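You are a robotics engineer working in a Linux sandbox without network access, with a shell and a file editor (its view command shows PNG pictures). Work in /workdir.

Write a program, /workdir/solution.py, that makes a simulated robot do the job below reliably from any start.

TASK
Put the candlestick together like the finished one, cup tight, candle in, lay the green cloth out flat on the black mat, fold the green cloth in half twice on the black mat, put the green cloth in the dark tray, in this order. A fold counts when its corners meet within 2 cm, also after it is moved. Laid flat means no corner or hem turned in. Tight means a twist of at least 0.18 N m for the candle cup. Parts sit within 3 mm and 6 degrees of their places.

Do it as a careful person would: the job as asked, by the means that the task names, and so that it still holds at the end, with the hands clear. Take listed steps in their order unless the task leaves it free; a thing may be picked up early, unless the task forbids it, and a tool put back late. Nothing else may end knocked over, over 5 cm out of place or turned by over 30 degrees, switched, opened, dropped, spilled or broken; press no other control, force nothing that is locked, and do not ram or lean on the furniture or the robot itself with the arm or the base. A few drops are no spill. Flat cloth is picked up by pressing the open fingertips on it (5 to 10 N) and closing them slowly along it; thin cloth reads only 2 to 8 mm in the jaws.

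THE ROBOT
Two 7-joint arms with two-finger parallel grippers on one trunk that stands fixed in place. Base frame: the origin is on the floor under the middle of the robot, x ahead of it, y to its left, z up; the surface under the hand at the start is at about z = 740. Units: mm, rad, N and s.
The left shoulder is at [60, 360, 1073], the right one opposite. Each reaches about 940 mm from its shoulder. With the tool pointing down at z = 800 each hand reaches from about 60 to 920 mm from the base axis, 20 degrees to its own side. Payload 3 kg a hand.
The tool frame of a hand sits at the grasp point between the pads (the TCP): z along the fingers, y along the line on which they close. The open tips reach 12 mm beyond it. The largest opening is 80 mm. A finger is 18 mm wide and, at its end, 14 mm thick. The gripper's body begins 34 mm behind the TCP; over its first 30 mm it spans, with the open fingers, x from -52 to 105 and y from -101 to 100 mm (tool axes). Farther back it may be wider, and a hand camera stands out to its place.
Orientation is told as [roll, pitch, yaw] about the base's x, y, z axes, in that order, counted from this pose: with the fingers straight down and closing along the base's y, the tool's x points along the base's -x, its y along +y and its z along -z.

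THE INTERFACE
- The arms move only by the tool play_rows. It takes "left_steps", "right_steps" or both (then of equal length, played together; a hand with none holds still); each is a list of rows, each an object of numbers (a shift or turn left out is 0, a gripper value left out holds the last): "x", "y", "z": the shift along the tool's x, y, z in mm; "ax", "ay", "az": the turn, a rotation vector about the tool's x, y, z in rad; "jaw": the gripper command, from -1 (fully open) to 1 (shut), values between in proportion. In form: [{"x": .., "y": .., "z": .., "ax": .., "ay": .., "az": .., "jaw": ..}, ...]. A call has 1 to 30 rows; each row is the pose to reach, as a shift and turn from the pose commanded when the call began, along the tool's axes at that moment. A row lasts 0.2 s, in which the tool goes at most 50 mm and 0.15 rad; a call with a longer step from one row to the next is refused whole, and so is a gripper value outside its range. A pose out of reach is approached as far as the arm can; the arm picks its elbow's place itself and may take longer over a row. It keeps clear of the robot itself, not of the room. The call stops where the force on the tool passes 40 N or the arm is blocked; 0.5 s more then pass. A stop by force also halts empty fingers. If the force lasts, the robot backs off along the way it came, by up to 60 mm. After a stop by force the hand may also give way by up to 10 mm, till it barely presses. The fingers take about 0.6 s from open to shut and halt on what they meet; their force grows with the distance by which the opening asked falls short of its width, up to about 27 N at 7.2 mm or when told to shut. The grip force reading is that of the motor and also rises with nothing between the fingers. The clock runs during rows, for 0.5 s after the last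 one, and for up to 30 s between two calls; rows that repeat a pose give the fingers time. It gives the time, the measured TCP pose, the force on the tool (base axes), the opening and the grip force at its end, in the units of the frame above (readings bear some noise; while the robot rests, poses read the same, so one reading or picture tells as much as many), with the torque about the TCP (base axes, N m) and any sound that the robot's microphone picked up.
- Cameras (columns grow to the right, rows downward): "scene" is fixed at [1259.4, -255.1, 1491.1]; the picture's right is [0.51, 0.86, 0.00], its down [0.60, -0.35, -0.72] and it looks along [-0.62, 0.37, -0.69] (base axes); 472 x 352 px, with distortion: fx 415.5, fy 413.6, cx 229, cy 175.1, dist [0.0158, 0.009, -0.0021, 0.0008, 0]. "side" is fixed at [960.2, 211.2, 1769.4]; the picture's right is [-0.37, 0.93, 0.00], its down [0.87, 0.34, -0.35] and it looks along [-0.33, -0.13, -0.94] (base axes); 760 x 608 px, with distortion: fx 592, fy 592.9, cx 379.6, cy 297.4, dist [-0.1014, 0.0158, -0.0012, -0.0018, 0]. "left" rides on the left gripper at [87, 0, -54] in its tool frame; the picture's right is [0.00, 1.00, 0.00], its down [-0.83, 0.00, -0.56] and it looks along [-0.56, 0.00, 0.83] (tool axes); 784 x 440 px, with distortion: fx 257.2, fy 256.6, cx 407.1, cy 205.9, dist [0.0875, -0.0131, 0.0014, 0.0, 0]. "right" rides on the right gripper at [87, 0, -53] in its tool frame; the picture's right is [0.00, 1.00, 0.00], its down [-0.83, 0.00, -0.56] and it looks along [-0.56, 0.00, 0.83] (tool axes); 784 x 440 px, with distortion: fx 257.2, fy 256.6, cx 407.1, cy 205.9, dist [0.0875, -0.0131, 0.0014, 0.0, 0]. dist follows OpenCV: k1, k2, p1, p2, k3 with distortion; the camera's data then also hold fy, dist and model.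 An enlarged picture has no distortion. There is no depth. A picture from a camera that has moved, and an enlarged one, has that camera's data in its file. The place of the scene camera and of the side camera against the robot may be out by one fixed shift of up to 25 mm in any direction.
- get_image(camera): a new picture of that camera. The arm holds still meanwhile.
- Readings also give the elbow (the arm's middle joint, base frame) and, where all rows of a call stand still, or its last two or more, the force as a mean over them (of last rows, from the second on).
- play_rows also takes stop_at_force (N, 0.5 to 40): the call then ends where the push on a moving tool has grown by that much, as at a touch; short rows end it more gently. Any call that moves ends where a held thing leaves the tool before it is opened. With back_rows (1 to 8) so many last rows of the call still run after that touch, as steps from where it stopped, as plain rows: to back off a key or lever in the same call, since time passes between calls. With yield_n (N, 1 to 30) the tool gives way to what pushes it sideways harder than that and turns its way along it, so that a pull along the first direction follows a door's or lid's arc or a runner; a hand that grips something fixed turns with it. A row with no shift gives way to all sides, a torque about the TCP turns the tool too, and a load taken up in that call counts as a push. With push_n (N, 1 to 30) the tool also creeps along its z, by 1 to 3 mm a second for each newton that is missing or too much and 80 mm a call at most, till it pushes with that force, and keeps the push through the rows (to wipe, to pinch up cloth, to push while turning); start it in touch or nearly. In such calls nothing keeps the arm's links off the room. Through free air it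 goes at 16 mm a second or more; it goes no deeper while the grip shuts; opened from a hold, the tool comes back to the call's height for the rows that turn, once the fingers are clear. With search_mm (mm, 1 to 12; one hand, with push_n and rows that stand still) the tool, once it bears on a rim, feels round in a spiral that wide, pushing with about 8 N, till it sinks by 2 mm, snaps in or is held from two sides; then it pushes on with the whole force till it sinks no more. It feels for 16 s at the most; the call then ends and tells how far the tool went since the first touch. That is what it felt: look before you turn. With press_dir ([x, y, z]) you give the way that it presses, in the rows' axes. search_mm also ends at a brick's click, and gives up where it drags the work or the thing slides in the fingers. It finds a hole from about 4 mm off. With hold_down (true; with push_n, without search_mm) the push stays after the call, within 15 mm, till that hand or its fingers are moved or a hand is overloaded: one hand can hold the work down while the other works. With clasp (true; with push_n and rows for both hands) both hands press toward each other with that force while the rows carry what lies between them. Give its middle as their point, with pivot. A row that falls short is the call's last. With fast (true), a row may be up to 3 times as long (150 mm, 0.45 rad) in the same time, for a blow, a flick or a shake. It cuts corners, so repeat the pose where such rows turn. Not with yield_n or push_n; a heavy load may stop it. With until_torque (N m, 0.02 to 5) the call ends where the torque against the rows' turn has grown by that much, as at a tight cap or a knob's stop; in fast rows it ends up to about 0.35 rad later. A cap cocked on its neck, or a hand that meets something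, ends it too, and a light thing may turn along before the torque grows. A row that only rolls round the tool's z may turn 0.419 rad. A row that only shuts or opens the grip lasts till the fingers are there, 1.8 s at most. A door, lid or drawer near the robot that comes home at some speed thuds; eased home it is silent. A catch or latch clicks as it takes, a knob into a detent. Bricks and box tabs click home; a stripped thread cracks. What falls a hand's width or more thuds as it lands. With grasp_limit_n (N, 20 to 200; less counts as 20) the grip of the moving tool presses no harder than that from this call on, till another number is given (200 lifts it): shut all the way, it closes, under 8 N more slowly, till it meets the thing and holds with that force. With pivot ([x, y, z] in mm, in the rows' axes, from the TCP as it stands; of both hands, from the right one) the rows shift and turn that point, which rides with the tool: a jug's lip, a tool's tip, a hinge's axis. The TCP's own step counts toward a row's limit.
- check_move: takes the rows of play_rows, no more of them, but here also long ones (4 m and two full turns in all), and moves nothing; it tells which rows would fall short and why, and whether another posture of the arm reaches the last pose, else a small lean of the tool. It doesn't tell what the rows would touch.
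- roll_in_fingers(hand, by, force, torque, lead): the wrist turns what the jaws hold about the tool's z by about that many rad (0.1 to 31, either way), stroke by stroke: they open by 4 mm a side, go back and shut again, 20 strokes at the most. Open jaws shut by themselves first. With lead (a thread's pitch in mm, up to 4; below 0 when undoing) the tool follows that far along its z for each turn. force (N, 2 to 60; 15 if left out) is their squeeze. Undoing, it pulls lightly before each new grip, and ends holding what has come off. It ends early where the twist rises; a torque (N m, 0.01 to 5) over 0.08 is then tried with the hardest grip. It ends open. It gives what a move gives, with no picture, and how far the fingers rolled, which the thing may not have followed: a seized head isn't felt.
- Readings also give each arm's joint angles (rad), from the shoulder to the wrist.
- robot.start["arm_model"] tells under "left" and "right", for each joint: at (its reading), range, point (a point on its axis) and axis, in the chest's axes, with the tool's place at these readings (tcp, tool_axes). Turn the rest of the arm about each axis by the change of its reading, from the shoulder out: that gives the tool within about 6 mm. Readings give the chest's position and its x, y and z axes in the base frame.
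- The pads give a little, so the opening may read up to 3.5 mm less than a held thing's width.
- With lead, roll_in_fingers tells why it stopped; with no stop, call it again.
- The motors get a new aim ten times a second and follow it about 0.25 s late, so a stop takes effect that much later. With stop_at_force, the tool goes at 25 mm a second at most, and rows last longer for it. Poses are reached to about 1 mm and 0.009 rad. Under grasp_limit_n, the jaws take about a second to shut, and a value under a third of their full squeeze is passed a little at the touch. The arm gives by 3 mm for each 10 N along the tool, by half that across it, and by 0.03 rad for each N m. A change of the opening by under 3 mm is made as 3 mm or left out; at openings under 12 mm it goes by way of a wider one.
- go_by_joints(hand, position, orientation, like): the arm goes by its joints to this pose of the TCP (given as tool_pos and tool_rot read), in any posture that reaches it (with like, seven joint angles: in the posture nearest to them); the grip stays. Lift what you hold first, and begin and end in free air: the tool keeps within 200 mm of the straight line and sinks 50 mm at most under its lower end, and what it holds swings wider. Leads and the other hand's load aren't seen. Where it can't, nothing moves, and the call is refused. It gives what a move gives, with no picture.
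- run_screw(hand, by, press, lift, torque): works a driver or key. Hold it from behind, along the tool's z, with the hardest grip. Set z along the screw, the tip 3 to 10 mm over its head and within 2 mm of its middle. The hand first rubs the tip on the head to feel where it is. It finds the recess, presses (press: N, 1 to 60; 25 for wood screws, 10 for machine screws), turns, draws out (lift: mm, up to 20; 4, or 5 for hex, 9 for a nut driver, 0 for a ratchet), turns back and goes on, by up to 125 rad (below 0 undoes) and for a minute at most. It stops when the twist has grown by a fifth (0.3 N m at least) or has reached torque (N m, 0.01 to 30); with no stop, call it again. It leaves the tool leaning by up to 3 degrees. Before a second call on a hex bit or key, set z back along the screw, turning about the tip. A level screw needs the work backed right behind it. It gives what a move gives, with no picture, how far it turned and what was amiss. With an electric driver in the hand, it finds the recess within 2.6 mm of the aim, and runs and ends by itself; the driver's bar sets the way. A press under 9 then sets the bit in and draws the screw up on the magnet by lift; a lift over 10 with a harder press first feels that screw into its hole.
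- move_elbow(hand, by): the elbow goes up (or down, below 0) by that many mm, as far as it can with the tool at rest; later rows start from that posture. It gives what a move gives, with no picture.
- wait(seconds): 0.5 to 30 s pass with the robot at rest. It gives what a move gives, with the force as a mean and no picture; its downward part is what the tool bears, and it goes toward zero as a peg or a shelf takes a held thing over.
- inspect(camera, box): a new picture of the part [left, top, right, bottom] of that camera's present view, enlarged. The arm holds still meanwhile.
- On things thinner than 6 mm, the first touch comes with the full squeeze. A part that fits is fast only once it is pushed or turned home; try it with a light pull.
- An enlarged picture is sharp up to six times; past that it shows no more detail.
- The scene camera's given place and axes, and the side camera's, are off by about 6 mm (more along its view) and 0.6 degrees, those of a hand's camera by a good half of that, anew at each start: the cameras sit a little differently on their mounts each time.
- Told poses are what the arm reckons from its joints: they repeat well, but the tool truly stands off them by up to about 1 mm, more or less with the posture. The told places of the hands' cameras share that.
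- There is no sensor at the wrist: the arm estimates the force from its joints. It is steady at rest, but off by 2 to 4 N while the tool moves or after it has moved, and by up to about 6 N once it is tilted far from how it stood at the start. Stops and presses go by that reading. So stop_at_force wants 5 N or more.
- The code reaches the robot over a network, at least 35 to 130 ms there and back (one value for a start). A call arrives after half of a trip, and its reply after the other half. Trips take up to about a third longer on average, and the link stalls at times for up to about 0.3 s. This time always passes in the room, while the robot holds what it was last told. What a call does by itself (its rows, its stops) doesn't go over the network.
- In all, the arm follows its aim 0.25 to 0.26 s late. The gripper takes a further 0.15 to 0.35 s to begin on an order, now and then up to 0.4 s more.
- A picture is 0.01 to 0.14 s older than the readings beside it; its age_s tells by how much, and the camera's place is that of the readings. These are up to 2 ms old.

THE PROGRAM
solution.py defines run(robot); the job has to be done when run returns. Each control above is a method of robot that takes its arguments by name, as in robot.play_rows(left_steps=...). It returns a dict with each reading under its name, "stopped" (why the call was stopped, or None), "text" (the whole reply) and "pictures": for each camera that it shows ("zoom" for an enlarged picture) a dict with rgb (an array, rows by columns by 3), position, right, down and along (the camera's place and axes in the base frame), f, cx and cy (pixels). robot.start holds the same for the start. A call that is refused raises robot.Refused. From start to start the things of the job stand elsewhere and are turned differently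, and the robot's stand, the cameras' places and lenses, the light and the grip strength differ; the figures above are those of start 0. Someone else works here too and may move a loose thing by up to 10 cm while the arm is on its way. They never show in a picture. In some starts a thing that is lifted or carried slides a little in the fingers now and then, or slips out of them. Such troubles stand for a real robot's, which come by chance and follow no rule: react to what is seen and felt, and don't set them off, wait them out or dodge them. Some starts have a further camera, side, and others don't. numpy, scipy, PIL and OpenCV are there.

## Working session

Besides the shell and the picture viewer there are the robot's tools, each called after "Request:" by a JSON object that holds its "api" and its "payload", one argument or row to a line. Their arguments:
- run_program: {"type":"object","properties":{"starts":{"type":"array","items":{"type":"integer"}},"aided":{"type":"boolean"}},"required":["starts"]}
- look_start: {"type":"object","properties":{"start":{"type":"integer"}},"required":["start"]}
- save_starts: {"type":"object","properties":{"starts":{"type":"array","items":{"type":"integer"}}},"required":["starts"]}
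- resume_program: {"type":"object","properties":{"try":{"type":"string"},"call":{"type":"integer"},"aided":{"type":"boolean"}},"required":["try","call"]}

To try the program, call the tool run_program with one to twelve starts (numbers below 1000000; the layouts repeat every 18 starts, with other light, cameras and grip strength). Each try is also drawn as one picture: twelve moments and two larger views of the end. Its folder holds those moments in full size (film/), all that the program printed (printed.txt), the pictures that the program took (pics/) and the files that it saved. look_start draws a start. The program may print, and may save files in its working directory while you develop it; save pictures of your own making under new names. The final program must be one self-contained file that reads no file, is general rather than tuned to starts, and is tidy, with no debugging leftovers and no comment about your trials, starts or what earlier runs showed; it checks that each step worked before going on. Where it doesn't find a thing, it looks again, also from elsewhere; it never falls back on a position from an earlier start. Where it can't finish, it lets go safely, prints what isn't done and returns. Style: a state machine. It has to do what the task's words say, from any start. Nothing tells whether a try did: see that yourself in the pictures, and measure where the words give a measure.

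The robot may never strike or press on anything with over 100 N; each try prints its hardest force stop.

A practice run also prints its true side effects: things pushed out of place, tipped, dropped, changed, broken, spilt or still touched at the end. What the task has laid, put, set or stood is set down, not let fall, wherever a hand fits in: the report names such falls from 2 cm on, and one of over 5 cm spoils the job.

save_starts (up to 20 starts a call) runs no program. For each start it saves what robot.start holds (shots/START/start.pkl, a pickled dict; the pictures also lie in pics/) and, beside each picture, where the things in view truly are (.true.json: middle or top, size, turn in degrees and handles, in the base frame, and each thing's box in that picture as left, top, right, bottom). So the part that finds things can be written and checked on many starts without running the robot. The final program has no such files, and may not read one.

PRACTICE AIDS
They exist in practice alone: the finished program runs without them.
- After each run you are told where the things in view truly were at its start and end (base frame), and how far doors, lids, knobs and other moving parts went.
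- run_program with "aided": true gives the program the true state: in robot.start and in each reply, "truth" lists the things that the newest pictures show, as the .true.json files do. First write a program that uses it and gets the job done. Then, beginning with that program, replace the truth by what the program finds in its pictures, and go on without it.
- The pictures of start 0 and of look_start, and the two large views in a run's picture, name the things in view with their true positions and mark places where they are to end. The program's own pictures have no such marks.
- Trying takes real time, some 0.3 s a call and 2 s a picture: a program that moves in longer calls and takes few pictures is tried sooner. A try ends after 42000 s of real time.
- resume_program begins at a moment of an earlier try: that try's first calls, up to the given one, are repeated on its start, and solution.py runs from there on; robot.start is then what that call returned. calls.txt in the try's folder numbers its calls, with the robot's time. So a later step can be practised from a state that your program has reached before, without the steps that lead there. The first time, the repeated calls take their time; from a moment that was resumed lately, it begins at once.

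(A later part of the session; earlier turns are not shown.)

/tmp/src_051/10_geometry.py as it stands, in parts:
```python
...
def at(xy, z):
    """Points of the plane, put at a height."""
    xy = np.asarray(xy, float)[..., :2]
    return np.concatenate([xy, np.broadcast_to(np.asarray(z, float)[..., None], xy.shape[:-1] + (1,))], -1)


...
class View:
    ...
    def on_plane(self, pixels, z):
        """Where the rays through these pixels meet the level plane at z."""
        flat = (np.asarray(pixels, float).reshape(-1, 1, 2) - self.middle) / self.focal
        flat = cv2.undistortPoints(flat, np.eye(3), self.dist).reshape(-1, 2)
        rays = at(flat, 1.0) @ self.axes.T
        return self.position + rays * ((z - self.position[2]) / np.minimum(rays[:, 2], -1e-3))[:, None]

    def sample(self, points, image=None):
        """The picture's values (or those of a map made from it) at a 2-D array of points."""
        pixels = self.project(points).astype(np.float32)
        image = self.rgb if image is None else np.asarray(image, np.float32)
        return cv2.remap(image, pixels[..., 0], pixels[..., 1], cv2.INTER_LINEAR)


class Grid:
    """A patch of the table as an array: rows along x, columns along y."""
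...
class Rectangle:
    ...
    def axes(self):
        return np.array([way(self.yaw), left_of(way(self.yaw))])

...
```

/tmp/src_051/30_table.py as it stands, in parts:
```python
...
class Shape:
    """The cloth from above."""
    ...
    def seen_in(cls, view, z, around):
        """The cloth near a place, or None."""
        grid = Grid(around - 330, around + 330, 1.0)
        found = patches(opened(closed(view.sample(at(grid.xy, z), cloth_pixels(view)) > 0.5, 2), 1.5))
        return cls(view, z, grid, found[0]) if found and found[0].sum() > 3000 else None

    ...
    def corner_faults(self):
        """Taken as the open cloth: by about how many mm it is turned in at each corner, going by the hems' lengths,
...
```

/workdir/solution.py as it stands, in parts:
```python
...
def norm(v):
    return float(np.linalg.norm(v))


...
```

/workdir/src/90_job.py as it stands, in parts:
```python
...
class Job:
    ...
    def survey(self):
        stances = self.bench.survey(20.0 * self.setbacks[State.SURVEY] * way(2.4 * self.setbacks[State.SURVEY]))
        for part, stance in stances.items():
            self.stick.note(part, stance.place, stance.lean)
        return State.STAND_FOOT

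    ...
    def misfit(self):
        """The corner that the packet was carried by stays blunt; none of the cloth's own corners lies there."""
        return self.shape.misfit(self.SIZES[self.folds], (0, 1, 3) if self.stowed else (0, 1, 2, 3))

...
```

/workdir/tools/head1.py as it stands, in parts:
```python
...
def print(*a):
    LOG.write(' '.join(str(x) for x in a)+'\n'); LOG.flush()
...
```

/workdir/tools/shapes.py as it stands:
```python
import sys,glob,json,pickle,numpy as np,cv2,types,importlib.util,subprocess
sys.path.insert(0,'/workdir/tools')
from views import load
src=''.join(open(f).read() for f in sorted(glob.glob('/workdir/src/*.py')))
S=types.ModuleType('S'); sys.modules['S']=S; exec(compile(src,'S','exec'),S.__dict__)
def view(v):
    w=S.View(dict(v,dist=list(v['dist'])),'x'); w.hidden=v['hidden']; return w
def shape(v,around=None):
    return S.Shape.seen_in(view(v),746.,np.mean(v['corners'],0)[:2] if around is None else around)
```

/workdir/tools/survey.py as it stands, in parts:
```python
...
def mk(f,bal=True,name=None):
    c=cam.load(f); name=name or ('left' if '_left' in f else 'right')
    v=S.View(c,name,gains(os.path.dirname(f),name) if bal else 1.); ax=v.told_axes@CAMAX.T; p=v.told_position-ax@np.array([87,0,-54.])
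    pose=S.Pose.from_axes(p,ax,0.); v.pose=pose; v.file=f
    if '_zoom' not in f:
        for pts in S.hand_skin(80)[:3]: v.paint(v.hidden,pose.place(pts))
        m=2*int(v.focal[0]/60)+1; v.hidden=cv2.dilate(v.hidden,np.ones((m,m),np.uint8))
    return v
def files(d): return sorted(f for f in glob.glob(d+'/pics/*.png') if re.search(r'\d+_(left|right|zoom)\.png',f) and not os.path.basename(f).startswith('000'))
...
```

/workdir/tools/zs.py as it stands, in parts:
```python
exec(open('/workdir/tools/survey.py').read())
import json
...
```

Request:
{"api": "run_program", "payload": {
  "starts": [96,97,98,99,100,101,102,103,104,105,106,107]
}}

```text
start 96: the program ran to its end; ended at 751 s after 454 calls; force stops 0; side effects: none; picture: runs/051_start96/film.png
truly, at the start (base frame, mm): candlestick foot middle [776.0, -167.0, 810.0], turned -98.0 degrees; brass ball middle [605.0, -139.0, 753.0], turned -121.0 degrees; brass stem middle [718.0, -300.0, 765.0], turned -96.0 degrees; brass collar middle [921.0, -166.0, 748.0], turned -104.0 degrees; drip pan middle [635.0, -209.0, 748.0], turned -96.0 degrees; red candle middle [770.0, -255.0, 790.0], turned -113.0 degrees; candle cup middle [700.0, -254.0, 758.0], turned -177.0 degrees; green cloth middle [759.0, 109.0, 764.0], its own corners [[753.0, 122.0, 743.0], [726.0, 14.0, 744.0], [723.0, 123.0, 762.0], [767.0, 234.0, 743.0]], 20% lying open; black mat top [760.0, 90.0, 742.0], turned -90.0 degrees; dark tray top [755.0, 400.0, 745.0], turned -90.0 degrees; dark tray middle [755.0, 400.0, 752.0], turned -90.0 degrees; brass finial middle [655.0, -815.0, 759.0], turned 180.0 degrees; gong beam middle [686.0, -625.0, 749.0], turned -90.0 degrees
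truly, at the end (base frame, mm): candlestick foot middle [615.0, -384.0, 810.0], turned -127.0 degrees; brass ball middle [615.0, -384.0, 781.0], turned -146.0 degrees; brass stem middle [615.0, -384.0, 819.0], turned -125.0 degrees; brass collar middle [616.0, -384.0, 852.0], turned -139.0 degrees; drip pan middle [616.0, -384.0, 868.0], turned -124.0 degrees; red candle middle [616.0, -384.0, 935.0], turned -113.0 degrees; candle cup middle [615.0, -384.0, 889.0], turned -90.0 degrees; green cloth middle [769.0, 390.0, 749.0], its own corners [[736.0, 298.0, 749.0], [741.0, 299.0, 748.0], [736.0, 295.0, 753.0], [736.0, 297.0, 751.0]], 26% lying open; black mat top [760.0, 90.0, 742.0], turned -90.0 degrees; dark tray top [755.0, 400.0, 745.0], turned -90.0 degrees; mallet rest middle [700.0, -382.0, 768.0], turned -90.0 degrees; mallet rest middle [700.0, -438.0, 768.0], turned -90.0 degrees; dark tray middle [755.0, 400.0, 752.0], turned -90.0 degrees; red crest middle [772.0, -410.0, 771.0], turned -90.0 degrees; gong post middle [850.0, -382.0, 857.0], turned -90.0 degrees; gong post middle [850.0, -438.0, 857.0], turned -90.0 degrees

start 97: the program ran to its end; ended at 911 s after 527 calls; force stops 0; side effects: none; picture: runs/051_start97/film.png
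truly, at the start (base frame, mm): candlestick foot middle [788.0, -171.0, 810.0], turned -104.0 degrees; brass ball middle [604.0, -146.0, 753.0], turned -73.0 degrees; brass stem middle [658.0, -173.0, 765.0], turned -86.0 degrees; brass collar middle [881.0, -145.0, 748.0], turned -109.0 degrees; drip pan middle [611.0, -259.0, 748.0], turned -108.0 degrees; red candle middle [929.0, -175.0, 790.0], turned -50.0 degrees; candle cup middle [768.0, -292.0, 758.0], turned -173.0 degrees; green cloth middle [759.0, 109.0, 764.0], its own corners [[753.0, 122.0, 743.0], [726.0, 14.0, 744.0], [723.0, 123.0, 762.0], [767.0, 234.0, 743.0]], 20% lying open; black mat top [760.0, 90.0, 742.0], turned -90.0 degrees; dark tray top [755.0, 400.0, 745.0], turned -90.0 degrees; mallet rest middle [700.0, -382.0, 768.0], turned -90.0 degrees; mallet rest middle [700.0, -438.0, 768.0], turned -90.0 degrees; gong post middle [850.0, -382.0, 857.0], turned -90.0 degrees; red crest middle [772.0, -410.0, 771.0], turned -90.0 degrees; gong post middle [850.0, -438.0, 857.0], turned -90.0 degrees; drilled parts block middle [775.0, -410.0, 751.0], turned -90.0 degrees
truly, at the end (base frame, mm): candlestick foot middle [608.0, -390.0, 810.0], turned -109.0 degrees; brass ball middle [608.0, -391.0, 781.0], turned -78.0 degrees; brass stem middle [608.0, -391.0, 819.0], turned -91.0 degrees; brass collar middle [608.0, -391.0, 852.0], turned -114.0 degrees; drip pan middle [608.0, -391.0, 868.0], turned -113.0 degrees; red candle middle [608.0, -390.0, 935.0], turned -51.0 degrees; candle cup middle [608.0, -390.0, 889.0], turned 50.0 degrees; green cloth middle [759.0, 396.0, 749.0], its own corners [[719.0, 306.0, 746.0], [720.0, 311.0, 763.0], [713.0, 307.0, 748.0], [715.0, 307.0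, 747.0]], 27% lying open; black mat top [760.0, 90.0, 742.0], turned -90.0 degrees; dark tray top [755.0, 400.0, 745.0], turned -90.0 degrees; mallet rest middle [700.0, -382.0, 768.0], turned -90.0 degrees; mallet rest middle [700.0, -438.0, 768.0], turned -90.0 degrees; dark tray middle [755.0, 400.0, 752.0], turned -90.0 degrees; red crest middle [772.0, -410.0, 771.0], turned -90.0 degrees; gong post middle [850.0, -382.0, 857.0], turned -90.0 degrees; gong post middle [850.0, -438.0, 857.0], turned -90.0 degrees

start 98: the program ran to its end; ended at 1110 s after 641 calls; force stops 0; side effects: none; picture: runs/051_start98/film.png
truly, at the start (base frame, mm): candlestick foot middle [783.0, -178.0, 810.0], turned -88.0 degrees; brass ball middle [670.0, -135.0, 753.0], turned -76.0 degrees; brass stem middle [682.0, -235.0, 765.0], turned -89.0 degrees; brass collar middle [867.0, -145.0, 748.0], turned -85.0 degrees; drip pan middle [607.0, -235.0, 748.0], turned -105.0 degrees; red candle middle [861.0, -258.0, 790.0], turned -101.0 degrees; candle cup middle [692.0, -297.0, 758.0], turned -163.0 degrees; green cloth middle [759.0, 109.0, 764.0], its own corners [[753.0, 122.0, 743.0], [726.0, 14.0, 744.0], [723.0, 123.0, 762.0], [767.0, 234.0, 743.0]], 20% lying open; black mat top [760.0, 90.0, 742.0], turned -90.0 degrees; dark tray top [755.0, 400.0, 745.0], turned -90.0 degrees; mallet rest middle [700.0, -382.0, 768.0], turned -90.0 degrees; mallet rest middle [700.0, -438.0, 768.0], turned -90.0 degrees; gong post middle [850.0, -382.0, 857.0], turned -90.0 degrees; red crest middle [772.0, -410.0, 771.0], turned -90.0 degrees; gong post middle [850.0, -438.0, 857.0], turned -90.0 degrees; drilled parts block middle [775.0, -410.0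, 751.0], turned -90.0 degrees
truly, at the end (base frame, mm): candlestick foot middle [608.0, -390.0, 810.0], turned -93.0 degrees; brass ball middle [608.0, -389.0, 781.0], turned -84.0 degrees; brass stem middle [609.0, -389.0, 819.0], turned -94.0 degrees; brass collar middle [609.0, -389.0, 852.0], turned -91.0 degrees; drip pan middle [608.0, -389.0, 868.0], turned -110.0 degrees; red candle middle [609.0, -389.0, 935.0], turned -102.0 degrees; candle cup middle [608.0, -390.0, 889.0], turned 111.0 degrees; green cloth middle [750.0, 401.0, 749.0], its own corners [[695.0, 325.0, 766.0], [698.0, 317.0, 746.0], [692.0, 319.0, 748.0], [690.0, 318.0, 754.0]], 27% lying open; black mat top [760.0, 90.0, 742.0], turned -90.0 degrees; dark tray top [755.0, 400.0, 745.0], turned -90.0 degrees; mallet rest middle [700.0, -382.0, 768.0], turned -90.0 degrees; mallet rest middle [700.0, -438.0, 768.0], turned -90.0 degrees; dark tray middle [755.0, 400.0, 752.0], turned -90.0 degrees; red crest middle [772.0, -410.0, 771.0], turned -90.0 degrees; gong post middle [850.0, -382.0, 857.0], turned -90.0 degrees; gong post middle [850.0, -438.0, 857.0], turned -90.0 degrees
STAND_FOOT: the foot is not where it was

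start 99: the program ran to its end; ended at 1115 s after 637 calls; force stops 0; side effects: none; picture: runs/051_start99/film.png
truly, at the start (base frame, mm): candlestick foot middle [794.0, -161.0, 810.0], turned -96.0 degrees; brass ball middle [637.0, -141.0, 753.0], turned -94.0 degrees; brass stem middle [701.0, -277.0, 765.0], turned -103.0 degrees; brass collar middle [916.0, -132.0, 748.0], turned -125.0 degrees; drip pan middle [655.0, -218.0, 748.0], turned -83.0 degrees; red candle middle [854.0, -245.0, 790.0], turned -60.0 degrees; candle cup middle [791.0, -249.0, 758.0], turned 146.0 degrees; green cloth middle [759.0, 109.0, 764.0], its own corners [[753.0, 122.0, 743.0], [726.0, 14.0, 744.0], [723.0, 123.0, 762.0], [767.0, 234.0, 743.0]], 20% lying open; black mat top [760.0, 90.0, 742.0], turned -90.0 degrees; dark tray top [755.0, 400.0, 745.0], turned -90.0 degrees; mallet rest middle [700.0, -382.0, 768.0], turned -90.0 degrees; mallet rest middle [700.0, -438.0, 768.0], turned -90.0 degrees; gong post middle [850.0, -382.0, 857.0], turned -90.0 degrees; red crest middle [772.0, -410.0, 771.0], turned -90.0 degrees; drilled parts block middle [775.0, -410.0, 751.0], turned -90.0 degrees; gong post middle [850.0, -438.0, 857.0], turned -90.0 degrees
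truly, at the end (base frame, mm): candlestick foot middle [613.0, -388.0, 810.0], turned -120.0 degrees; brass ball middle [613.0, -388.0, 781.0], turned -118.0 degrees; brass stem middle [613.0, -388.0, 819.0], turned -127.0 degrees; brass collar middle [612.0, -389.0, 852.0], turned -147.0 degrees; drip pan middle [612.0, -389.0, 868.0], turned -108.0 degrees; red candle middle [613.0, -389.0, 935.0], turned -60.0 degrees; candle cup middle [613.0, -388.0, 889.0], turned 147.0 degrees; green cloth middle [752.0, 401.0, 749.0], its own corners [[698.0, 324.0, 751.0], [699.0, 317.0, 751.0], [699.0, 319.0, 757.0], [703.0, 317.0, 746.0]], 26% lying open; black mat top [760.0, 90.0, 742.0], turned -90.0 degrees; dark tray top [755.0, 400.0, 745.0], turned -90.0 degrees; mallet rest middle [700.0, -382.0, 768.0], turned -90.0 degrees; mallet rest middle [700.0, -438.0, 768.0], turned -90.0 degrees; dark tray middle [755.0, 400.0, 752.0], turned -90.0 degrees; red crest middle [772.0, -410.0, 771.0], turned -90.0 degrees; gong post middle [850.0, -382.0, 857.0], turned -90.0 degrees; gong post middle [850.0, -438.0, 857.0], turned -90.0 degrees
THREAD_PART: the collar is not where it was
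SPREAD: the fingers closed on nothing
SPREAD: the fingers closed on nothing

start 100: the program ran to its end; ended at 1047 s after 618 calls; force stops 0; side effects: none; picture: runs/051_start100/film.png
truly, at the start (base frame, mm): candlestick foot middle [795.0, -171.0, 810.0], turned -98.0 degrees; brass ball middle [695.0, -154.0, 753.0], turned -121.0 degrees; brass stem middle [716.0, -270.0, 765.0], turned -54.0 degrees; brass collar middle [907.0, -149.0, 748.0], turned -98.0 degrees; drip pan middle [631.0, -263.0, 748.0], turned -104.0 degrees; red candle middle [909.0, -249.0, 790.0], turned -89.0 degrees; candle cup middle [810.0, -291.0, 758.0], turned 163.0 degrees; green cloth middle [759.0, 109.0, 764.0], its own corners [[753.0, 122.0, 743.0], [726.0, 14.0, 744.0], [723.0, 123.0, 762.0], [767.0, 234.0, 743.0]], 20% lying open; black mat top [760.0, 90.0, 742.0], turned -90.0 degrees; dark tray top [755.0, 400.0, 745.0], turned -90.0 degrees; brass finial middle [655.0, -815.0, 759.0], turned 180.0 degrees; brass finial middle [655.0, -880.0, 759.0], turned 180.0 degrees; gong beam middle [686.0, -625.0, 749.0], turned -90.0 degrees; small mallet middle [745.0, -850.0, 764.0], turned -90.0 degrees; mallet stand middle [745.0, -850.0, 752.0], turned -90.0 degrees; dark tray middle [755.0, 400.0, 752.0], turned -90.0 degrees
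truly, at the end (base frame, mm): candlestick foot middle [625.0, -386.0, 810.0], turned -167.0 degrees; brass ball middle [625.0, -386.0, 781.0], turned 171.0 degrees; brass stem middle [626.0, -386.0, 819.0], turned -116.0 degrees; brass collar middle [626.0, -386.0, 852.0], turned -165.0 degrees; drip pan middle [626.0, -386.0, 868.0], turned -170.0 degrees; red candle middle [625.0, -386.0, 935.0], turned -89.0 degrees; candle cup middle [625.0, -386.0, 889.0], turned 170.0 degrees; green cloth middle [752.0, 400.0, 749.0], its own corners [[702.0, 316.0, 746.0], [695.0, 317.0, 752.0], [695.0, 322.0, 755.0], [699.0, 322.0, 757.0]], 26% lying open; black mat top [760.0, 90.0, 742.0], turned -90.0 degrees; dark tray top [755.0, 400.0, 745.0], turned -90.0 degrees; mallet rest middle [700.0, -382.0, 768.0], turned -90.0 degrees; mallet rest middle [700.0, -438.0, 768.0], turned -90.0 degrees; dark tray middle [755.0, 400.0, 752.0], turned -90.0 degrees; red crest middle [772.0, -410.0, 771.0], turned -90.0 degrees; gong post middle [850.0, -382.0, 857.0], turned -90.0 degrees; gong post middle [850.0, -438.0, 857.0], turned -90.0 degrees
FOLD_SECOND: the left hand has not got both layers cleanly

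start 101: the program ran to its end; ended at 740 s after 450 calls; force stops 0; side effects: none; picture: runs/051_start101/film.png
truly, at the start (base frame, mm): candlestick foot middle [790.0, -166.0, 810.0], turned -101.0 degrees; brass ball middle [588.0, -130.0, 753.0], turned -102.0 degrees; brass stem middle [677.0, -268.0, 765.0], turned -57.0 degrees; brass collar middle [921.0, -164.0, 748.0], turned -98.0 degrees; drip pan middle [601.0, -223.0, 748.0], turned -75.0 degrees; red candle middle [821.0, -280.0, 790.0], turned -84.0 degrees; candle cup middle [684.0, -201.0, 758.0], turned -141.0 degrees; green cloth middle [759.0, 109.0, 764.0], its own corners [[753.0, 122.0, 743.0], [726.0, 14.0, 744.0], [723.0, 123.0, 762.0], [767.0, 234.0, 743.0]], 20% lying open; black mat top [760.0, 90.0, 742.0], turned -90.0 degrees; dark tray top [755.0, 400.0, 745.0], turned -90.0 degrees; mallet rest middle [700.0, -382.0, 768.0], turned -90.0 degrees; mallet rest middle [700.0, -438.0, 768.0], turned -90.0 degrees; red crest middle [772.0, -410.0, 771.0], turned -90.0 degrees; gong post middle [850.0, -382.0, 857.0], turned -90.0 degrees; drilled parts block middle [775.0, -410.0, 751.0], turned -90.0 degrees; gong post middle [850.0, -438.0, 857.0], turned -90.0 degrees
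truly, at the end (base frame, mm): candlestick foot middle [605.0, -391.0, 810.0], turned -103.0 degrees; brass ball middle [605.0, -391.0, 781.0], turned -104.0 degrees; brass stem middle [605.0, -390.0, 819.0], turned -58.0 degrees; brass collar middle [605.0, -390.0, 852.0], turned -113.0 degrees; drip pan middle [605.0, -390.0, 868.0], turned -78.0 degrees; red candle middle [604.0, -391.0, 935.0], turned -84.0 degrees; candle cup middle [605.0, -391.0, 889.0], turned -171.0 degrees; green cloth middle [747.0, 400.0, 752.0], its own corners [[696.0, 319.0, 746.0], [688.0, 325.0, 750.0], [688.0, 325.0, 754.0], [692.0, 324.0, 755.0]], 26% lying open; black mat top [760.0, 90.0, 742.0], turned -90.0 degrees; dark tray top [755.0, 400.0, 745.0], turned -90.0 degrees; mallet rest middle [700.0, -382.0, 768.0], turned -90.0 degrees; mallet rest middle [700.0, -438.0, 768.0], turned -90.0 degrees; dark tray middle [755.0, 400.0, 752.0], turned -90.0 degrees; red crest middle [772.0, -410.0, 771.0], turned -90.0 degrees; gong post middle [850.0, -382.0, 857.0], turned -90.0 degrees; gong post middle [850.0, -438.0, 857.0], turned -90.0 degrees

start 102: the program ran to its end; ended at 720 s after 442 calls; force stops 0; side effects: none; picture: runs/051_start102/film.png
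truly, at the start (base frame, mm): candlestick foot middle [766.0, -157.0, 810.0], turned -87.0 degrees; brass ball middle [634.0, -147.0, 753.0], turned -105.0 degrees; brass stem middle [685.0, -225.0, 765.0], turned -117.0 degrees; brass collar middle [865.0, -158.0, 748.0], turned -96.0 degrees; drip pan middle [594.0, -219.0, 748.0], turned -107.0 degrees; red candle middle [857.0, -235.0, 790.0], turned -98.0 degrees; candle cup middle [746.0, -240.0, 758.0], turned 168.0 degrees; green cloth middle [759.0, 109.0, 764.0], its own corners [[753.0, 122.0, 743.0], [726.0, 15.0, 744.0], [723.0, 123.0, 762.0], [767.0, 234.0, 743.0]], 20% lying open; black mat top [760.0, 90.0, 742.0], turned -90.0 degrees; dark tray top [755.0, 400.0, 745.0], turned -90.0 degrees; mallet rest middle [700.0, -382.0, 768.0], turned -90.0 degrees; mallet rest middle [700.0, -438.0, 768.0], turned -90.0 degrees; gong post middle [850.0, -382.0, 857.0], turned -90.0 degrees; red crest middle [772.0, -410.0, 771.0], turned -90.0 degrees; gong post middle [850.0, -438.0, 857.0], turned -90.0 degrees; drilled parts block middle [775.0, -410.0, 751.0], turned -90.0 degrees
truly, at the end (base frame, mm): candlestick foot middle [614.0, -390.0, 810.0], turned -122.0 degrees; brass ball middle [614.0, -391.0, 781.0], turned -141.0 degrees; brass stem middle [614.0, -390.0, 819.0], turned -154.0 degrees; brass collar middle [614.0, -390.0, 852.0], turned -132.0 degrees; drip pan middle [614.0, -390.0, 868.0], turned -143.0 degrees; red candle middle [614.0, -391.0, 935.0], turned -98.0 degrees; candle cup middle [614.0, -390.0, 889.0], turned 149.0 degrees; green cloth middle [758.0, 399.0, 749.0], its own corners [[724.0, 307.0, 747.0], [715.0, 309.0, 749.0], [711.0, 311.0, 749.0], [714.0,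 311.0, 751.0]], 27% lying open; black mat top [760.0, 90.0, 742.0], turned -90.0 degrees; dark tray top [755.0, 400.0, 745.0], turned -90.0 degrees; mallet rest middle [700.0, -382.0, 768.0], turned -90.0 degrees; mallet rest middle [700.0, -438.0, 768.0], turned -90.0 degrees; dark tray middle [755.0, 400.0, 752.0], turned -90.0 degrees; red crest middle [772.0, -410.0, 771.0], turned -90.0 degrees; gong post middle [850.0, -382.0, 857.0], turned -90.0 degrees; gong post middle [850.0, -438.0, 857.0], turned -90.0 degrees

start 103: the program ran to its end; ended at 1970 s after 1013 calls; force stops 0; side effects: none; picture: runs/051_start103/film.png
truly, at the start (base frame, mm): candlestick foot middle [804.0, -170.0, 810.0], turned -92.0 degrees; brass ball middle [669.0, -159.0, 753.0], turned -75.0 degrees; brass stem middle [671.0, -225.0, 765.0], turned -83.0 degrees; brass collar middle [891.0, -147.0, 748.0], turned -86.0 degrees; drip pan middle [581.0, -137.0, 748.0], turned -91.0 degrees; red candle middle [891.0, -212.0, 790.0], turned -107.0 degrees; candle cup middle [733.0, -297.0, 758.0], turned -171.0 degrees; green cloth middle [759.0, 109.0, 764.0], its own corners [[753.0, 122.0, 743.0], [726.0, 14.0, 744.0], [723.0, 123.0, 762.0], [767.0, 234.0, 743.0]], 20% lying open; black mat top [760.0, 90.0, 742.0], turned -90.0 degrees; dark tray top [755.0, 400.0, 745.0], turned -90.0 degrees; dark tray middle [755.0, 400.0, 752.0], turned -90.0 degrees; brass finial middle [655.0, -815.0, 759.0], turned 180.0 degrees; gong beam middle [686.0, -625.0, 749.0], turned -90.0 degrees
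truly, at the end (base frame, mm): candlestick foot middle [610.0, -389.0, 810.0], turned -102.0 degrees; brass ball middle [610.0, -390.0, 781.0], turned -89.0 degrees; brass stem middle [610.0, -389.0, 819.0], turned -89.0 degrees; brass collar middle [610.0, -389.0, 852.0], turned -91.0 degrees; drip pan middle [610.0, -389.0, 868.0], turned -101.0 degrees; red candle middle [610.0, -390.0, 935.0], turned -107.0 degrees; candle cup middle [610.0, -389.0, 889.0], turned 40.0 degrees; green cloth middle [752.0, 405.0, 749.0], its own corners [[704.0, 320.0, 752.0], [699.0, 323.0, 755.0], [695.0, 323.0, 755.0], [701.0, 328.0, 757.0]], 27% lying open; black mat top [760.0, 90.0, 742.0], turned -90.0 degrees; dark tray top [755.0, 400.0, 745.0], turned -90.0 degrees; mallet rest middle [700.0, -382.0, 768.0], turned -90.0 degrees; mallet rest middle [700.0, -438.0, 768.0], turned -90.0 degrees; dark tray middle [755.0, 400.0, 752.0], turned -90.0 degrees; red crest middle [772.0, -410.0, 771.0], turned -90.0 degrees; gong post middle [850.0, -382.0, 857.0], turned -90.0 degrees; gong post middle [850.0, -438.0, 857.0], turned -90.0 degrees
THREAD_PART: the collar is not where it was
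FOLD_SECOND: the left hand has not got both layers cleanly

start 104: the program ran to its end; ended at 967 s after 590 calls; force stops 0; side effects: none; picture: runs/051_start104/film.png
truly, at the start (base frame, mm): candlestick foot middle [772.0, -181.0, 810.0], turned -94.0 degrees; brass ball middle [666.0, -151.0, 753.0], turned -74.0 degrees; brass stem middle [707.0, -270.0, 765.0], turned -77.0 degrees; brass collar middle [910.0, -133.0, 748.0], turned -75.0 degrees; drip pan middle [627.0, -261.0, 748.0], turned -101.0 degrees; red candle middle [906.0, -226.0, 790.0], turned -92.0 degrees; candle cup middle [825.0, -271.0, 758.0], turned -173.0 degrees; green cloth middle [759.0, 109.0, 764.0], its own corners [[753.0, 122.0, 743.0], [726.0, 15.0, 744.0], [723.0, 123.0, 762.0], [767.0, 234.0, 743.0]], 20% lying open; black mat top [760.0, 90.0, 742.0], turned -90.0 degrees; dark tray top [755.0, 400.0, 745.0], turned -90.0 degrees; dark tray middle [755.0, 400.0, 752.0], turned -90.0 degrees; brass finial middle [655.0, -815.0, 759.0], turned 180.0 degrees; gong beam middle [686.0, -625.0, 749.0], turned -90.0 degrees
truly, at the end (base frame, mm): candlestick foot middle [614.0, -391.0, 810.0], turned -115.0 degrees; brass ball middle [614.0, -391.0, 781.0], turned -96.0 degrees; brass stem middle [614.0, -391.0, 819.0], turned -33.0 degrees; brass collar middle [614.0, -391.0, 852.0], turned -99.0 degrees; drip pan middle [614.0, -391.0, 868.0], turned -114.0 degrees; red candle middle [614.0, -391.0, 935.0], turned -91.0 degrees; candle cup middle [614.0, -391.0, 889.0], turned 160.0 degrees; green cloth middle [744.0, 411.0, 749.0], its own corners [[685.0, 332.0, 748.0], [677.0, 338.0, 753.0], [675.0, 341.0, 753.0], [677.0, 342.0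, 755.0]], 27% lying open; black mat top [760.0, 90.0, 742.0], turned -90.0 degrees; dark tray top [755.0, 400.0, 745.0], turned -90.0 degrees; mallet rest middle [700.0, -382.0, 768.0], turned -90.0 degrees; mallet rest middle [700.0, -438.0, 768.0], turned -90.0 degrees; dark tray middle [755.0, 400.0, 752.0], turned -90.0 degrees; red crest middle [772.0, -410.0, 771.0], turned -90.0 degrees; gong post middle [850.0, -382.0, 857.0], turned -90.0 degrees; gong post middle [850.0, -438.0, 857.0], turned -90.0 degrees
THREAD_PART: the stem slipped out of the fingers

start 105: the program ran to its end; ended at 3181 s after 1605 calls; force stops 0; side effects: none; picture: runs/051_start105/film.png
truly, at the start (base frame, mm): candlestick foot middle [796.0, -172.0, 810.0], turned -78.0 degrees; brass ball middle [636.0, -136.0, 753.0], turned -56.0 degrees; brass stem middle [693.0, -192.0, 765.0], turned -71.0 degrees; brass collar middle [886.0, -150.0, 748.0], turned -88.0 degrees; drip pan middle [607.0, -246.0, 748.0], turned -84.0 degrees; red candle middle [927.0, -195.0, 790.0], turned -111.0 degrees; candle cup middle [741.0, -301.0, 758.0], turned 141.0 degrees; green cloth middle [759.0, 109.0, 764.0], its own corners [[753.0, 122.0, 743.0], [726.0, 14.0, 744.0], [723.0, 123.0, 762.0], [767.0, 234.0, 743.0]], 20% lying open; black mat top [760.0, 90.0, 742.0], turned -90.0 degrees; dark tray top [755.0, 400.0, 745.0], turned -90.0 degrees; mallet rest middle [700.0, -382.0, 768.0], turned -90.0 degrees; gong post middle [850.0, -382.0, 857.0], turned -90.0 degrees; mallet rest middle [700.0, -438.0, 768.0], turned -90.0 degrees; red crest middle [772.0, -410.0, 771.0], turned -90.0 degrees; gong post middle [850.0, -438.0, 857.0], turned -90.0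 degrees; drilled parts block middle [775.0, -410.0, 751.0], turned -90.0 degrees
truly, at the end (base frame, mm): candlestick foot middle [617.0, -387.0, 810.0], turned -110.0 degrees; brass ball middle [617.0, -388.0, 781.0], turned -88.0 degrees; brass stem middle [617.0, -388.0, 819.0], turned -102.0 degrees; brass collar middle [617.0, -388.0, 852.0], turned -120.0 degrees; drip pan middle [617.0, -388.0, 868.0], turned -116.0 degrees; red candle middle [617.0, -388.0, 935.0], turned -110.0 degrees; candle cup middle [617.0, -387.0, 889.0], turned -30.0 degrees; green cloth middle [759.0, 397.0, 751.0], its own corners [[733.0, 296.0, 760.0], [705.0, 326.0, 746.0], [710.0, 322.0, 753.0], [728.0, 310.0, 760.0]], 28% lying open; black mat top [760.0, 90.0, 742.0], turned -90.0 degrees; dark tray top [755.0, 400.0, 745.0], turned -90.0 degrees; mallet rest middle [700.0, -382.0, 768.0], turned -90.0 degrees; mallet rest middle [700.0, -438.0, 768.0], turned -90.0 degrees; dark tray middle [755.0, 400.0, 752.0], turned -90.0 degrees; red crest middle [772.0, -410.0, 771.0], turned -90.0 degrees; gong post middle [850.0, -382.0, 857.0], turned -90.0 degrees; gong post middle [850.0, -438.0, 857.0], turned -90.0 degrees
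Not done as asked: lay the green cloth out flat; fold the green cloth twice.

start 106: the program ran to its end; ended at 888 s after 507 calls; force stops 0; side effects: none; picture: runs/051_start106/film.png
truly, at the start (base frame, mm): candlestick foot middle [798.0, -160.0, 810.0], turned -90.0 degrees; brass ball middle [655.0, -146.0, 753.0], turned -67.0 degrees; brass stem middle [701.0, -207.0, 765.0], turned -129.0 degrees; brass collar middle [894.0, -153.0, 748.0], turned -80.0 degrees; drip pan middle [622.0, -227.0, 748.0], turned -75.0 degrees; red candle middle [847.0, -261.0, 790.0], turned -97.0 degrees; candle cup middle [765.0, -287.0, 758.0], turned 163.0 degrees; green cloth middle [759.0, 109.0, 764.0], its own corners [[753.0, 122.0, 743.0], [726.0, 15.0, 744.0], [723.0, 123.0, 762.0], [767.0, 234.0, 743.0]], 20% lying open; black mat top [760.0, 90.0, 742.0], turned -90.0 degrees; dark tray top [755.0, 400.0, 745.0], turned -90.0 degrees; dark tray middle [755.0, 400.0, 752.0], turned -90.0 degrees; brass finial middle [655.0, -815.0, 759.0], turned 180.0 degrees; gong beam middle [686.0, -625.0, 749.0], turned -90.0 degrees
truly, at the end (base frame, mm): candlestick foot middle [624.0, -392.0, 810.0], turned -117.0 degrees; brass ball middle [624.0, -393.0, 781.0], turned -94.0 degrees; brass stem middle [624.0, -392.0, 819.0], turned -154.0 degrees; brass collar middle [624.0, -392.0, 852.0], turned -106.0 degrees; drip pan middle [624.0, -392.0, 868.0], turned -99.0 degrees; red candle middle [624.0, -393.0, 935.0], turned -96.0 degrees; candle cup middle [624.0, -392.0, 889.0], turned -117.0 degrees; green cloth middle [766.0, 391.0, 749.0], its own corners [[732.0, 298.0, 747.0], [747.0, 299.0, 748.0], [735.0, 296.0,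 759.0], [736.0, 294.0, 753.0]], 26% lying open; black mat top [760.0, 90.0, 742.0], turned -90.0 degrees; dark tray top [755.0, 400.0, 745.0], turned -90.0 degrees; mallet rest middle [700.0, -382.0, 768.0], turned -90.0 degrees; mallet rest middle [700.0, -438.0, 768.0], turned -90.0 degrees; dark tray middle [755.0, 400.0, 752.0], turned -90.0 degrees; red crest middle [772.0, -410.0, 771.0], turned -90.0 degrees; gong post middle [850.0, -382.0, 857.0], turned -90.0 degrees; gong post middle [850.0, -438.0, 857.0], turned -90.0 degrees

start 107: the program ran to its end; ended at 848 s after 503 calls; force stops 0; side effects: none; picture: runs/051_start107/film.png
truly, at the start (base frame, mm): candlestick foot middle [754.0, -175.0, 810.0], turned -92.0 degrees; brass ball middle [647.0, -148.0, 753.0], turned -115.0 degrees; brass stem middle [739.0, -258.0, 765.0], turned -55.0 degrees; brass collar middle [915.0, -144.0, 748.0], turned -90.0 degrees; drip pan middle [646.0, -239.0, 748.0], turned -66.0 degrees; red candle middle [804.0, -272.0, 790.0], turned -94.0 degrees; candle cup middle [722.0, -312.0, 758.0], turned -148.0 degrees; green cloth middle [759.0, 109.0, 764.0], its own corners [[753.0, 122.0, 743.0], [726.0, 14.0, 744.0], [723.0, 123.0, 762.0], [767.0, 234.0, 743.0]], 20% lying open; black mat top [760.0, 90.0, 742.0], turned -90.0 degrees; dark tray top [755.0, 400.0, 745.0], turned -90.0 degrees; dark tray middle [755.0, 400.0, 752.0], turned -90.0 degrees; mallet rest middle [700.0, -382.0, 768.0], turned -90.0 degrees; mallet rest middle [700.0, -438.0, 768.0], turned -90.0 degrees
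truly, at the end (base frame, mm): candlestick foot middle [613.0, -387.0, 810.0], turned -106.0 degrees; brass ball middle [613.0, -387.0, 781.0], turned -124.0 degrees; brass stem middle [613.0, -387.0, 819.0], turned -69.0 degrees; brass collar middle [614.0, -387.0, 852.0], turned -105.0 degrees; drip pan middle [614.0, -388.0, 868.0], turned -81.0 degrees; red candle middle [613.0, -388.0, 935.0], turned -94.0 degrees; candle cup middle [613.0, -388.0, 889.0], turned 126.0 degrees; green cloth middle [756.0, 394.0, 751.0], its own corners [[715.0, 305.0, 751.0], [711.0, 307.0, 752.0], [702.0, 316.0, 748.0], [703.0, 314.0, 749.0]], 26% lying open; black mat top [760.0, 90.0, 742.0], turned -90.0 degrees; dark tray top [755.0, 400.0, 745.0], turned -90.0 degrees; mallet rest middle [700.0, -382.0, 768.0], turned -90.0 degrees; mallet rest middle [700.0, -438.0, 768.0], turned -90.0 degrees; dark tray middle [755.0, 400.0, 752.0], turned -90.0 degrees; red crest middle [772.0, -410.0, 771.0], turned -90.0 degrees; gong post middle [850.0, -382.0, 857.0], turned -90.0 degrees; gong post middle [850.0, -438.0, 857.0], turned -90.0 degrees
STAND_FOOT: the foot is not where it was
```

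```bash
cd /workdir; cmp solution.py runs/051_start96/solution.py && echo same-file; python - <<'EOF'
import numpy as np, itertools
C={96:[[736,298,749],[741,299,748],[736,295,753],[736,297,751]],97:[[719,306,746],[720,311,763],[713,307,748],[715,307,747]],98:[[695,325,766],[698,317,746],[692,319,748],[690,318,754]],99:[[698,324,751],[699,317,751],[699,319,757],[703,317,746]],100:[[702,316,746],[695,317,752],[695,322,755],[699,322,757]],101:[[696,319,746],[688,325,750],[688,325,754],[692,324,755]],102:[[724,307,747],[715,309,749],[711,311,749],[714,311,751]],103:[[704,320,752],[699,323,755],[695,323,755],[701,328,757]],104:[[685,332,748],[677,338,753],[675,341,753],[677,342,755]],105:[[733,296,760],[705,326,746],[710,322,753],[728,310,760]],106:[[732,298,747],[747,299,748],[735,296,759],[736,294,753]],107:[[715,305,751],[711,307,752],[702,316,748],[703,314,749]]}
for k,c in C.items():
    c=np.array(c,float); P=list(itertools.combinations(c,2)); print(k,round(max(np.linalg.norm(a-b) for a,b in P),1),round(max(np.linalg.norm((a-b)[:2]) for a,b in P),1))
EOF
ls runs/051_start96 runs/051_start96/film; ls runs/051_start96/pics | tail -12; head -3 runs/051_start96/calls.txt; tail -3 runs/051_start96/calls.txt
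```

```text
same-file
96 8.1 6.4
97 17.7 8.1
98 21.7 8.6
99 11.9 8.6
100 12.9 9.2
101 12.8 10.0
102 13.7 13.6
103 9.9 9.5
104 14.6 13.5
105 43.4 41.0
106 16.6 15.0
107 17.3 17.0
runs/051_start96:
calls.txt
film
film.png
pics
printed.txt
solution.py

runs/051_start96/film:
00_0s.png
01_37s.png
02_67s.png
03_100s.png
04_146s.png
05_183s.png
06_253s.png
07_314s.png
08_434s.png
09_602s.png
10_668s.png
11_751s.png
452_zoom.json
452_zoom.png
480_zoom.json
480_zoom.png
482_zoom.json
482_zoom.png
487_left.json
487_left.png
490_left.json
490_left.png
505_zoom.json
505_zoom.png
1 1.1 s play_rows
2 1.2 s get_image
3 1.3 s get_image
452 749.0 s play_rows
453 749.1 s inspect
454 750.8 s play_rows
```

View /workdir/runs/051_start98/film.png

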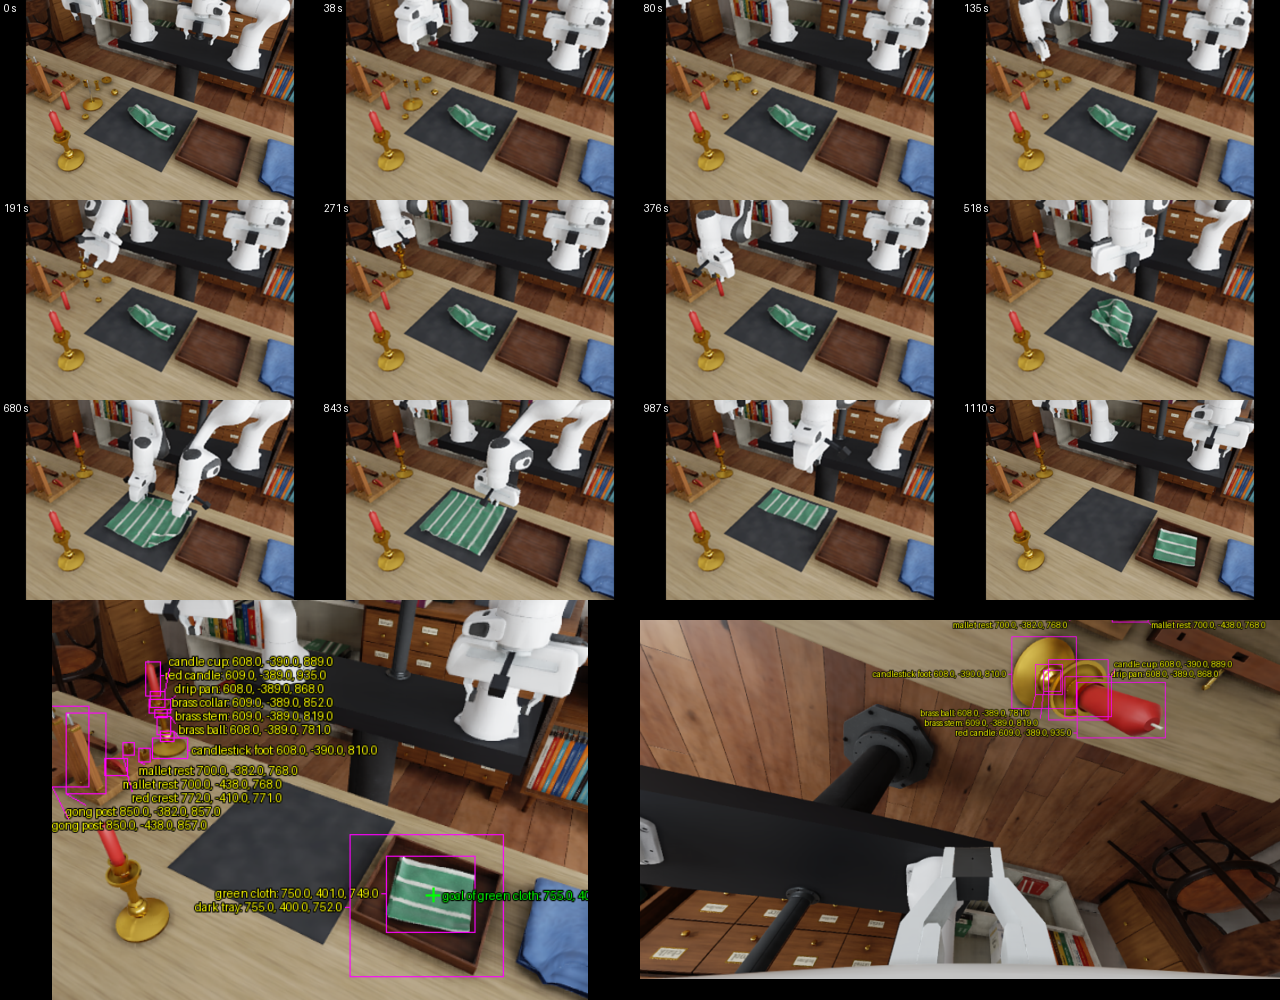

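```bash
cd /workdir; cat > tools/clean_seq.py <<'EOF'
# the cloth as seen from above in a clean run: one tile for each enlarged picture after the candlestick
exec(open('/workdir/tools/survey.py').read())
import sys
d=sys.argv[1]; tiles=[]; seq=[]
for f in files(d):
    if '_zoom' not in f: continue
    v=mk(f,name='left')
    if v.axes[2,2]>-0.93 or v.position[2]<1050: continue
    c=v.on_plane([v.size/2],746.)[0][:2]
    if c[1]<-80: continue
    s=S.Shape.seen_in(v,746.,c)
    if s is None: continue
    a=s.area/292**2; n=int(os.path.basename(f).split('_')[0])
    m=s.corner_faults().max() if a>.88 else s.misfit((150,296)) if .47<a<.56 else s.misfit((151.5,149)) if a<.31 else 99
    lab=f'{a*100:.0f}'+(f'/{m:.0f}' if m<40 else ''); seq.append(lab)
    g=S.Grid((560,-110),(970,290),2.) if c[1]<300 else S.Grid((560,200),(970,600),2.)
    im=np.ascontiguousarray(v.sample(S.at(g.xy,746.))[::-1,::-1,::-1]); cv2.putText(im,f'{n} {lab}',(2,16),0,.55,(0,255,255),2); tiles.append((n,cv2.resize(im,(150,154))))
tiles=[t for n,t in sorted(tiles,key=lambda p:p[0])]; print(d[-3:],len(tiles),*seq)
if len(sys.argv)>2:
    W=11; tiles+=[tiles[0]*0]*(-len(tiles)%W); cv2.imwrite(sys.argv[2],np.vstack([np.hstack(tiles[i:i+W]) for i in range(0,len(tiles),W)]))
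EOF
sed -i 's/^def files(d): return sorted(f for f in \(.*\))$/def files(d): return sorted((f for f in \1),key=lambda f:int(os.path.basename(f).split("_")[0]))/' tools/survey.py
(python tools/clean_seq.py runs/051_start103 /tmp/s103.png > /tmp/o103.txt 2>&1; for k in 98 100; do python tools/clean_seq.py runs/051_start$k >> /tmp/o103.txt 2>&1; done) & python tools/clean_seq.py runs/051_start105 /tmp/s105.png; wait; cat /tmp/o103.txt
```

```text
105 73 21 44 44 31 35 31 35 30 31 22 31 32 31 43 47 39 53 52 97/13 98/15 96/12 95/12 100/36 97/22 99/21 100/14 100/12 99/13 99/12 95/20 95/20 101/10 102/9 51/15 35 36 34 58 51 52 40 41 32 38 48 37 67 71 38 32 38 35 72 91 32 46 45 54 41 47 101/19 103/24 100/18 100/21 102/19 103/13 52/14 70 100/10 100/14 53/14 28/22 29/23
103 40 20 27 37 76 76 34 50 88 92/33 33 38 51 94/27 102/10 99/11 99/9 100/5 52/17 70 101/8 101/6 51/6 49/27 49/27 70 69 100/10 101/24 91 98/15 99/17 52/4 29/33 37 81 102/10 102/8 52/9 26/4 27/5
t98 18 19 32 34 39 53 93/35 94 99/24 99/15 99/13 97/26 97/23 98/19 98/14 51/7 26/5 26/5 26/7
100 19 21 39 40 39 93 92 102/12 104/4 53/7 48/37 49/37 67 67 103/11 103/9 104/5 53/7 27/3 27/8
```

View /tmp/s105.png

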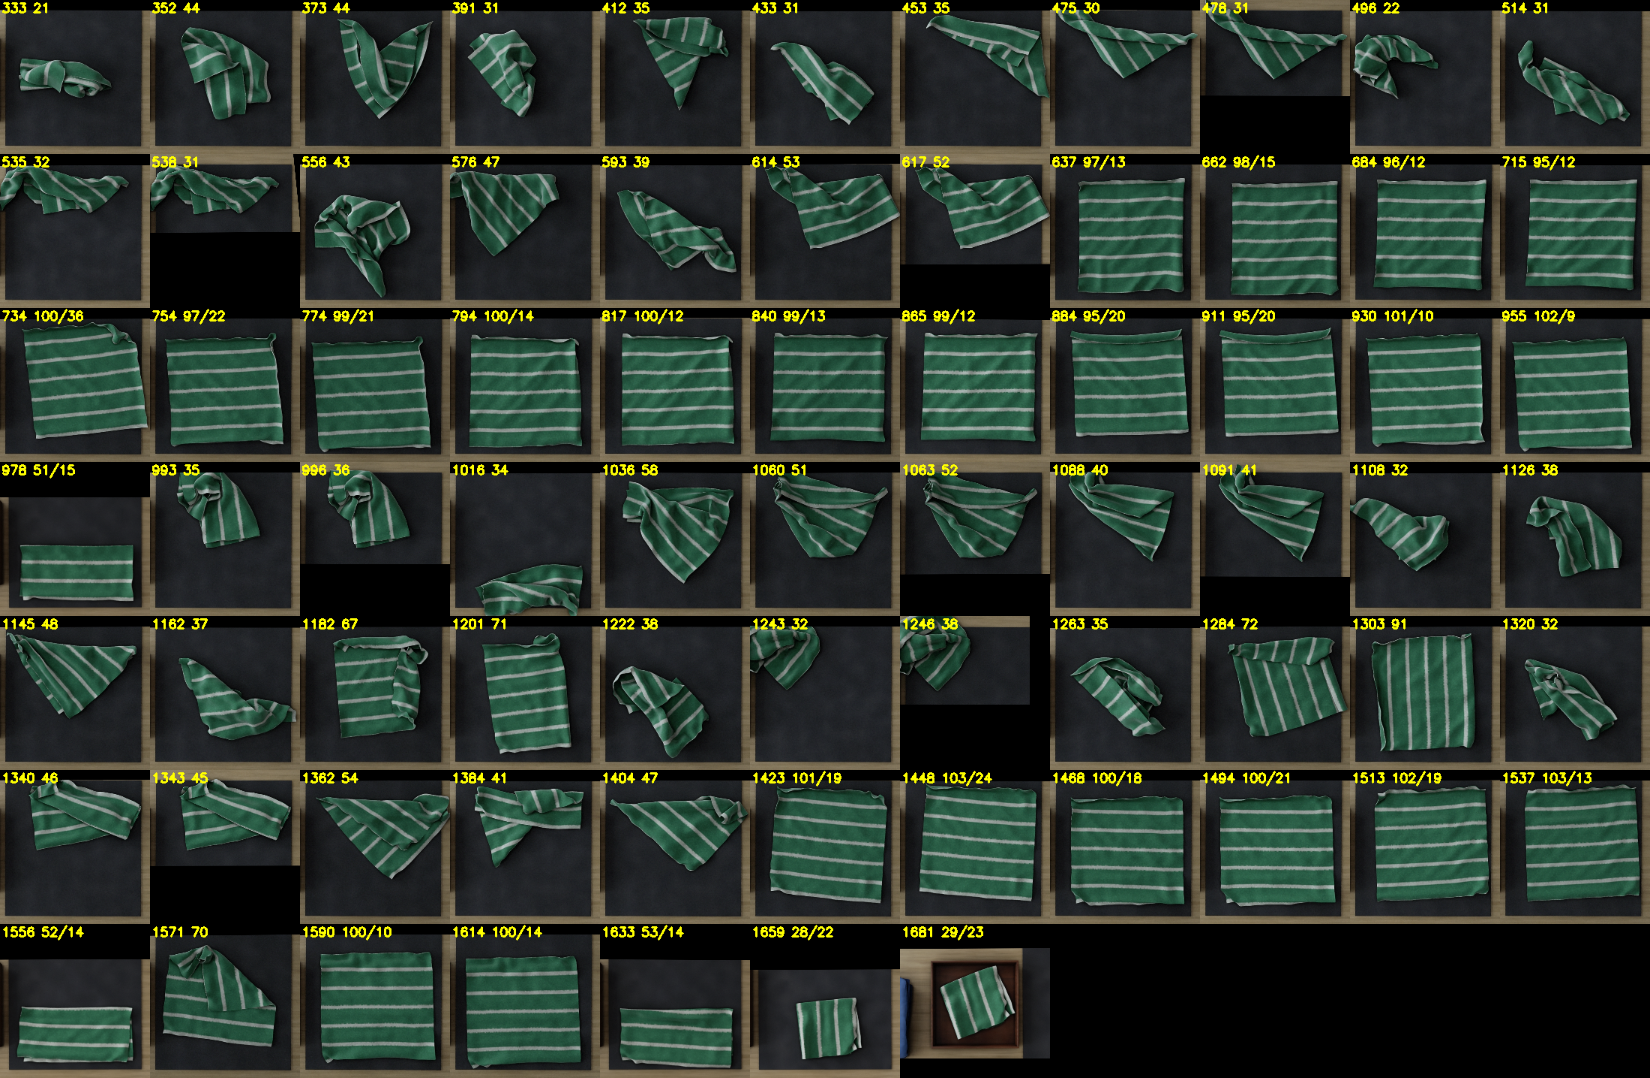

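```bash
cd /workdir; cmp solution.py /tmp/clean_051.py && echo "solution.py is the file of batch 051"; for k in 96 97 98 99 100 101 102 103 104 105 106 107; do d=runs/051_start$k; a=$(stat -c %Y $d/pics/000_left.png); b=$(stat -c %Y $d/calls.txt); echo $k $(tail -1 $d/calls.txt | cut -d' ' -f2) real $((b-a)) $(date -d @$b +%H:%M); done; ls -ld --time-style=full-iso runs/051_start96 runs/051_start105
```

```text
solution.py is the file of batch 051
96 750.8 real 0 00:00
97 911.0 real 0 00:00
98 1109.5 real 0 00:00
99 1115.3 real 0 00:00
100 1047.0 real 0 00:00
101 739.6 real 0 00:00
102 719.7 real 0 00:00
103 1969.5 real 0 00:00
104 967.2 real 0 00:00
105 3180.9 real 0 00:00
106 887.7 real 0 00:00
107 847.8 real 0 00:00
drwxr-xr-x 4 agent agent 4096 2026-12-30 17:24:10.176545965 +0000 runs/051_start105
drwxr-xr-x 4 agent agent 4096 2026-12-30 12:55:04.161271065 +0000 runs/051_start96
```

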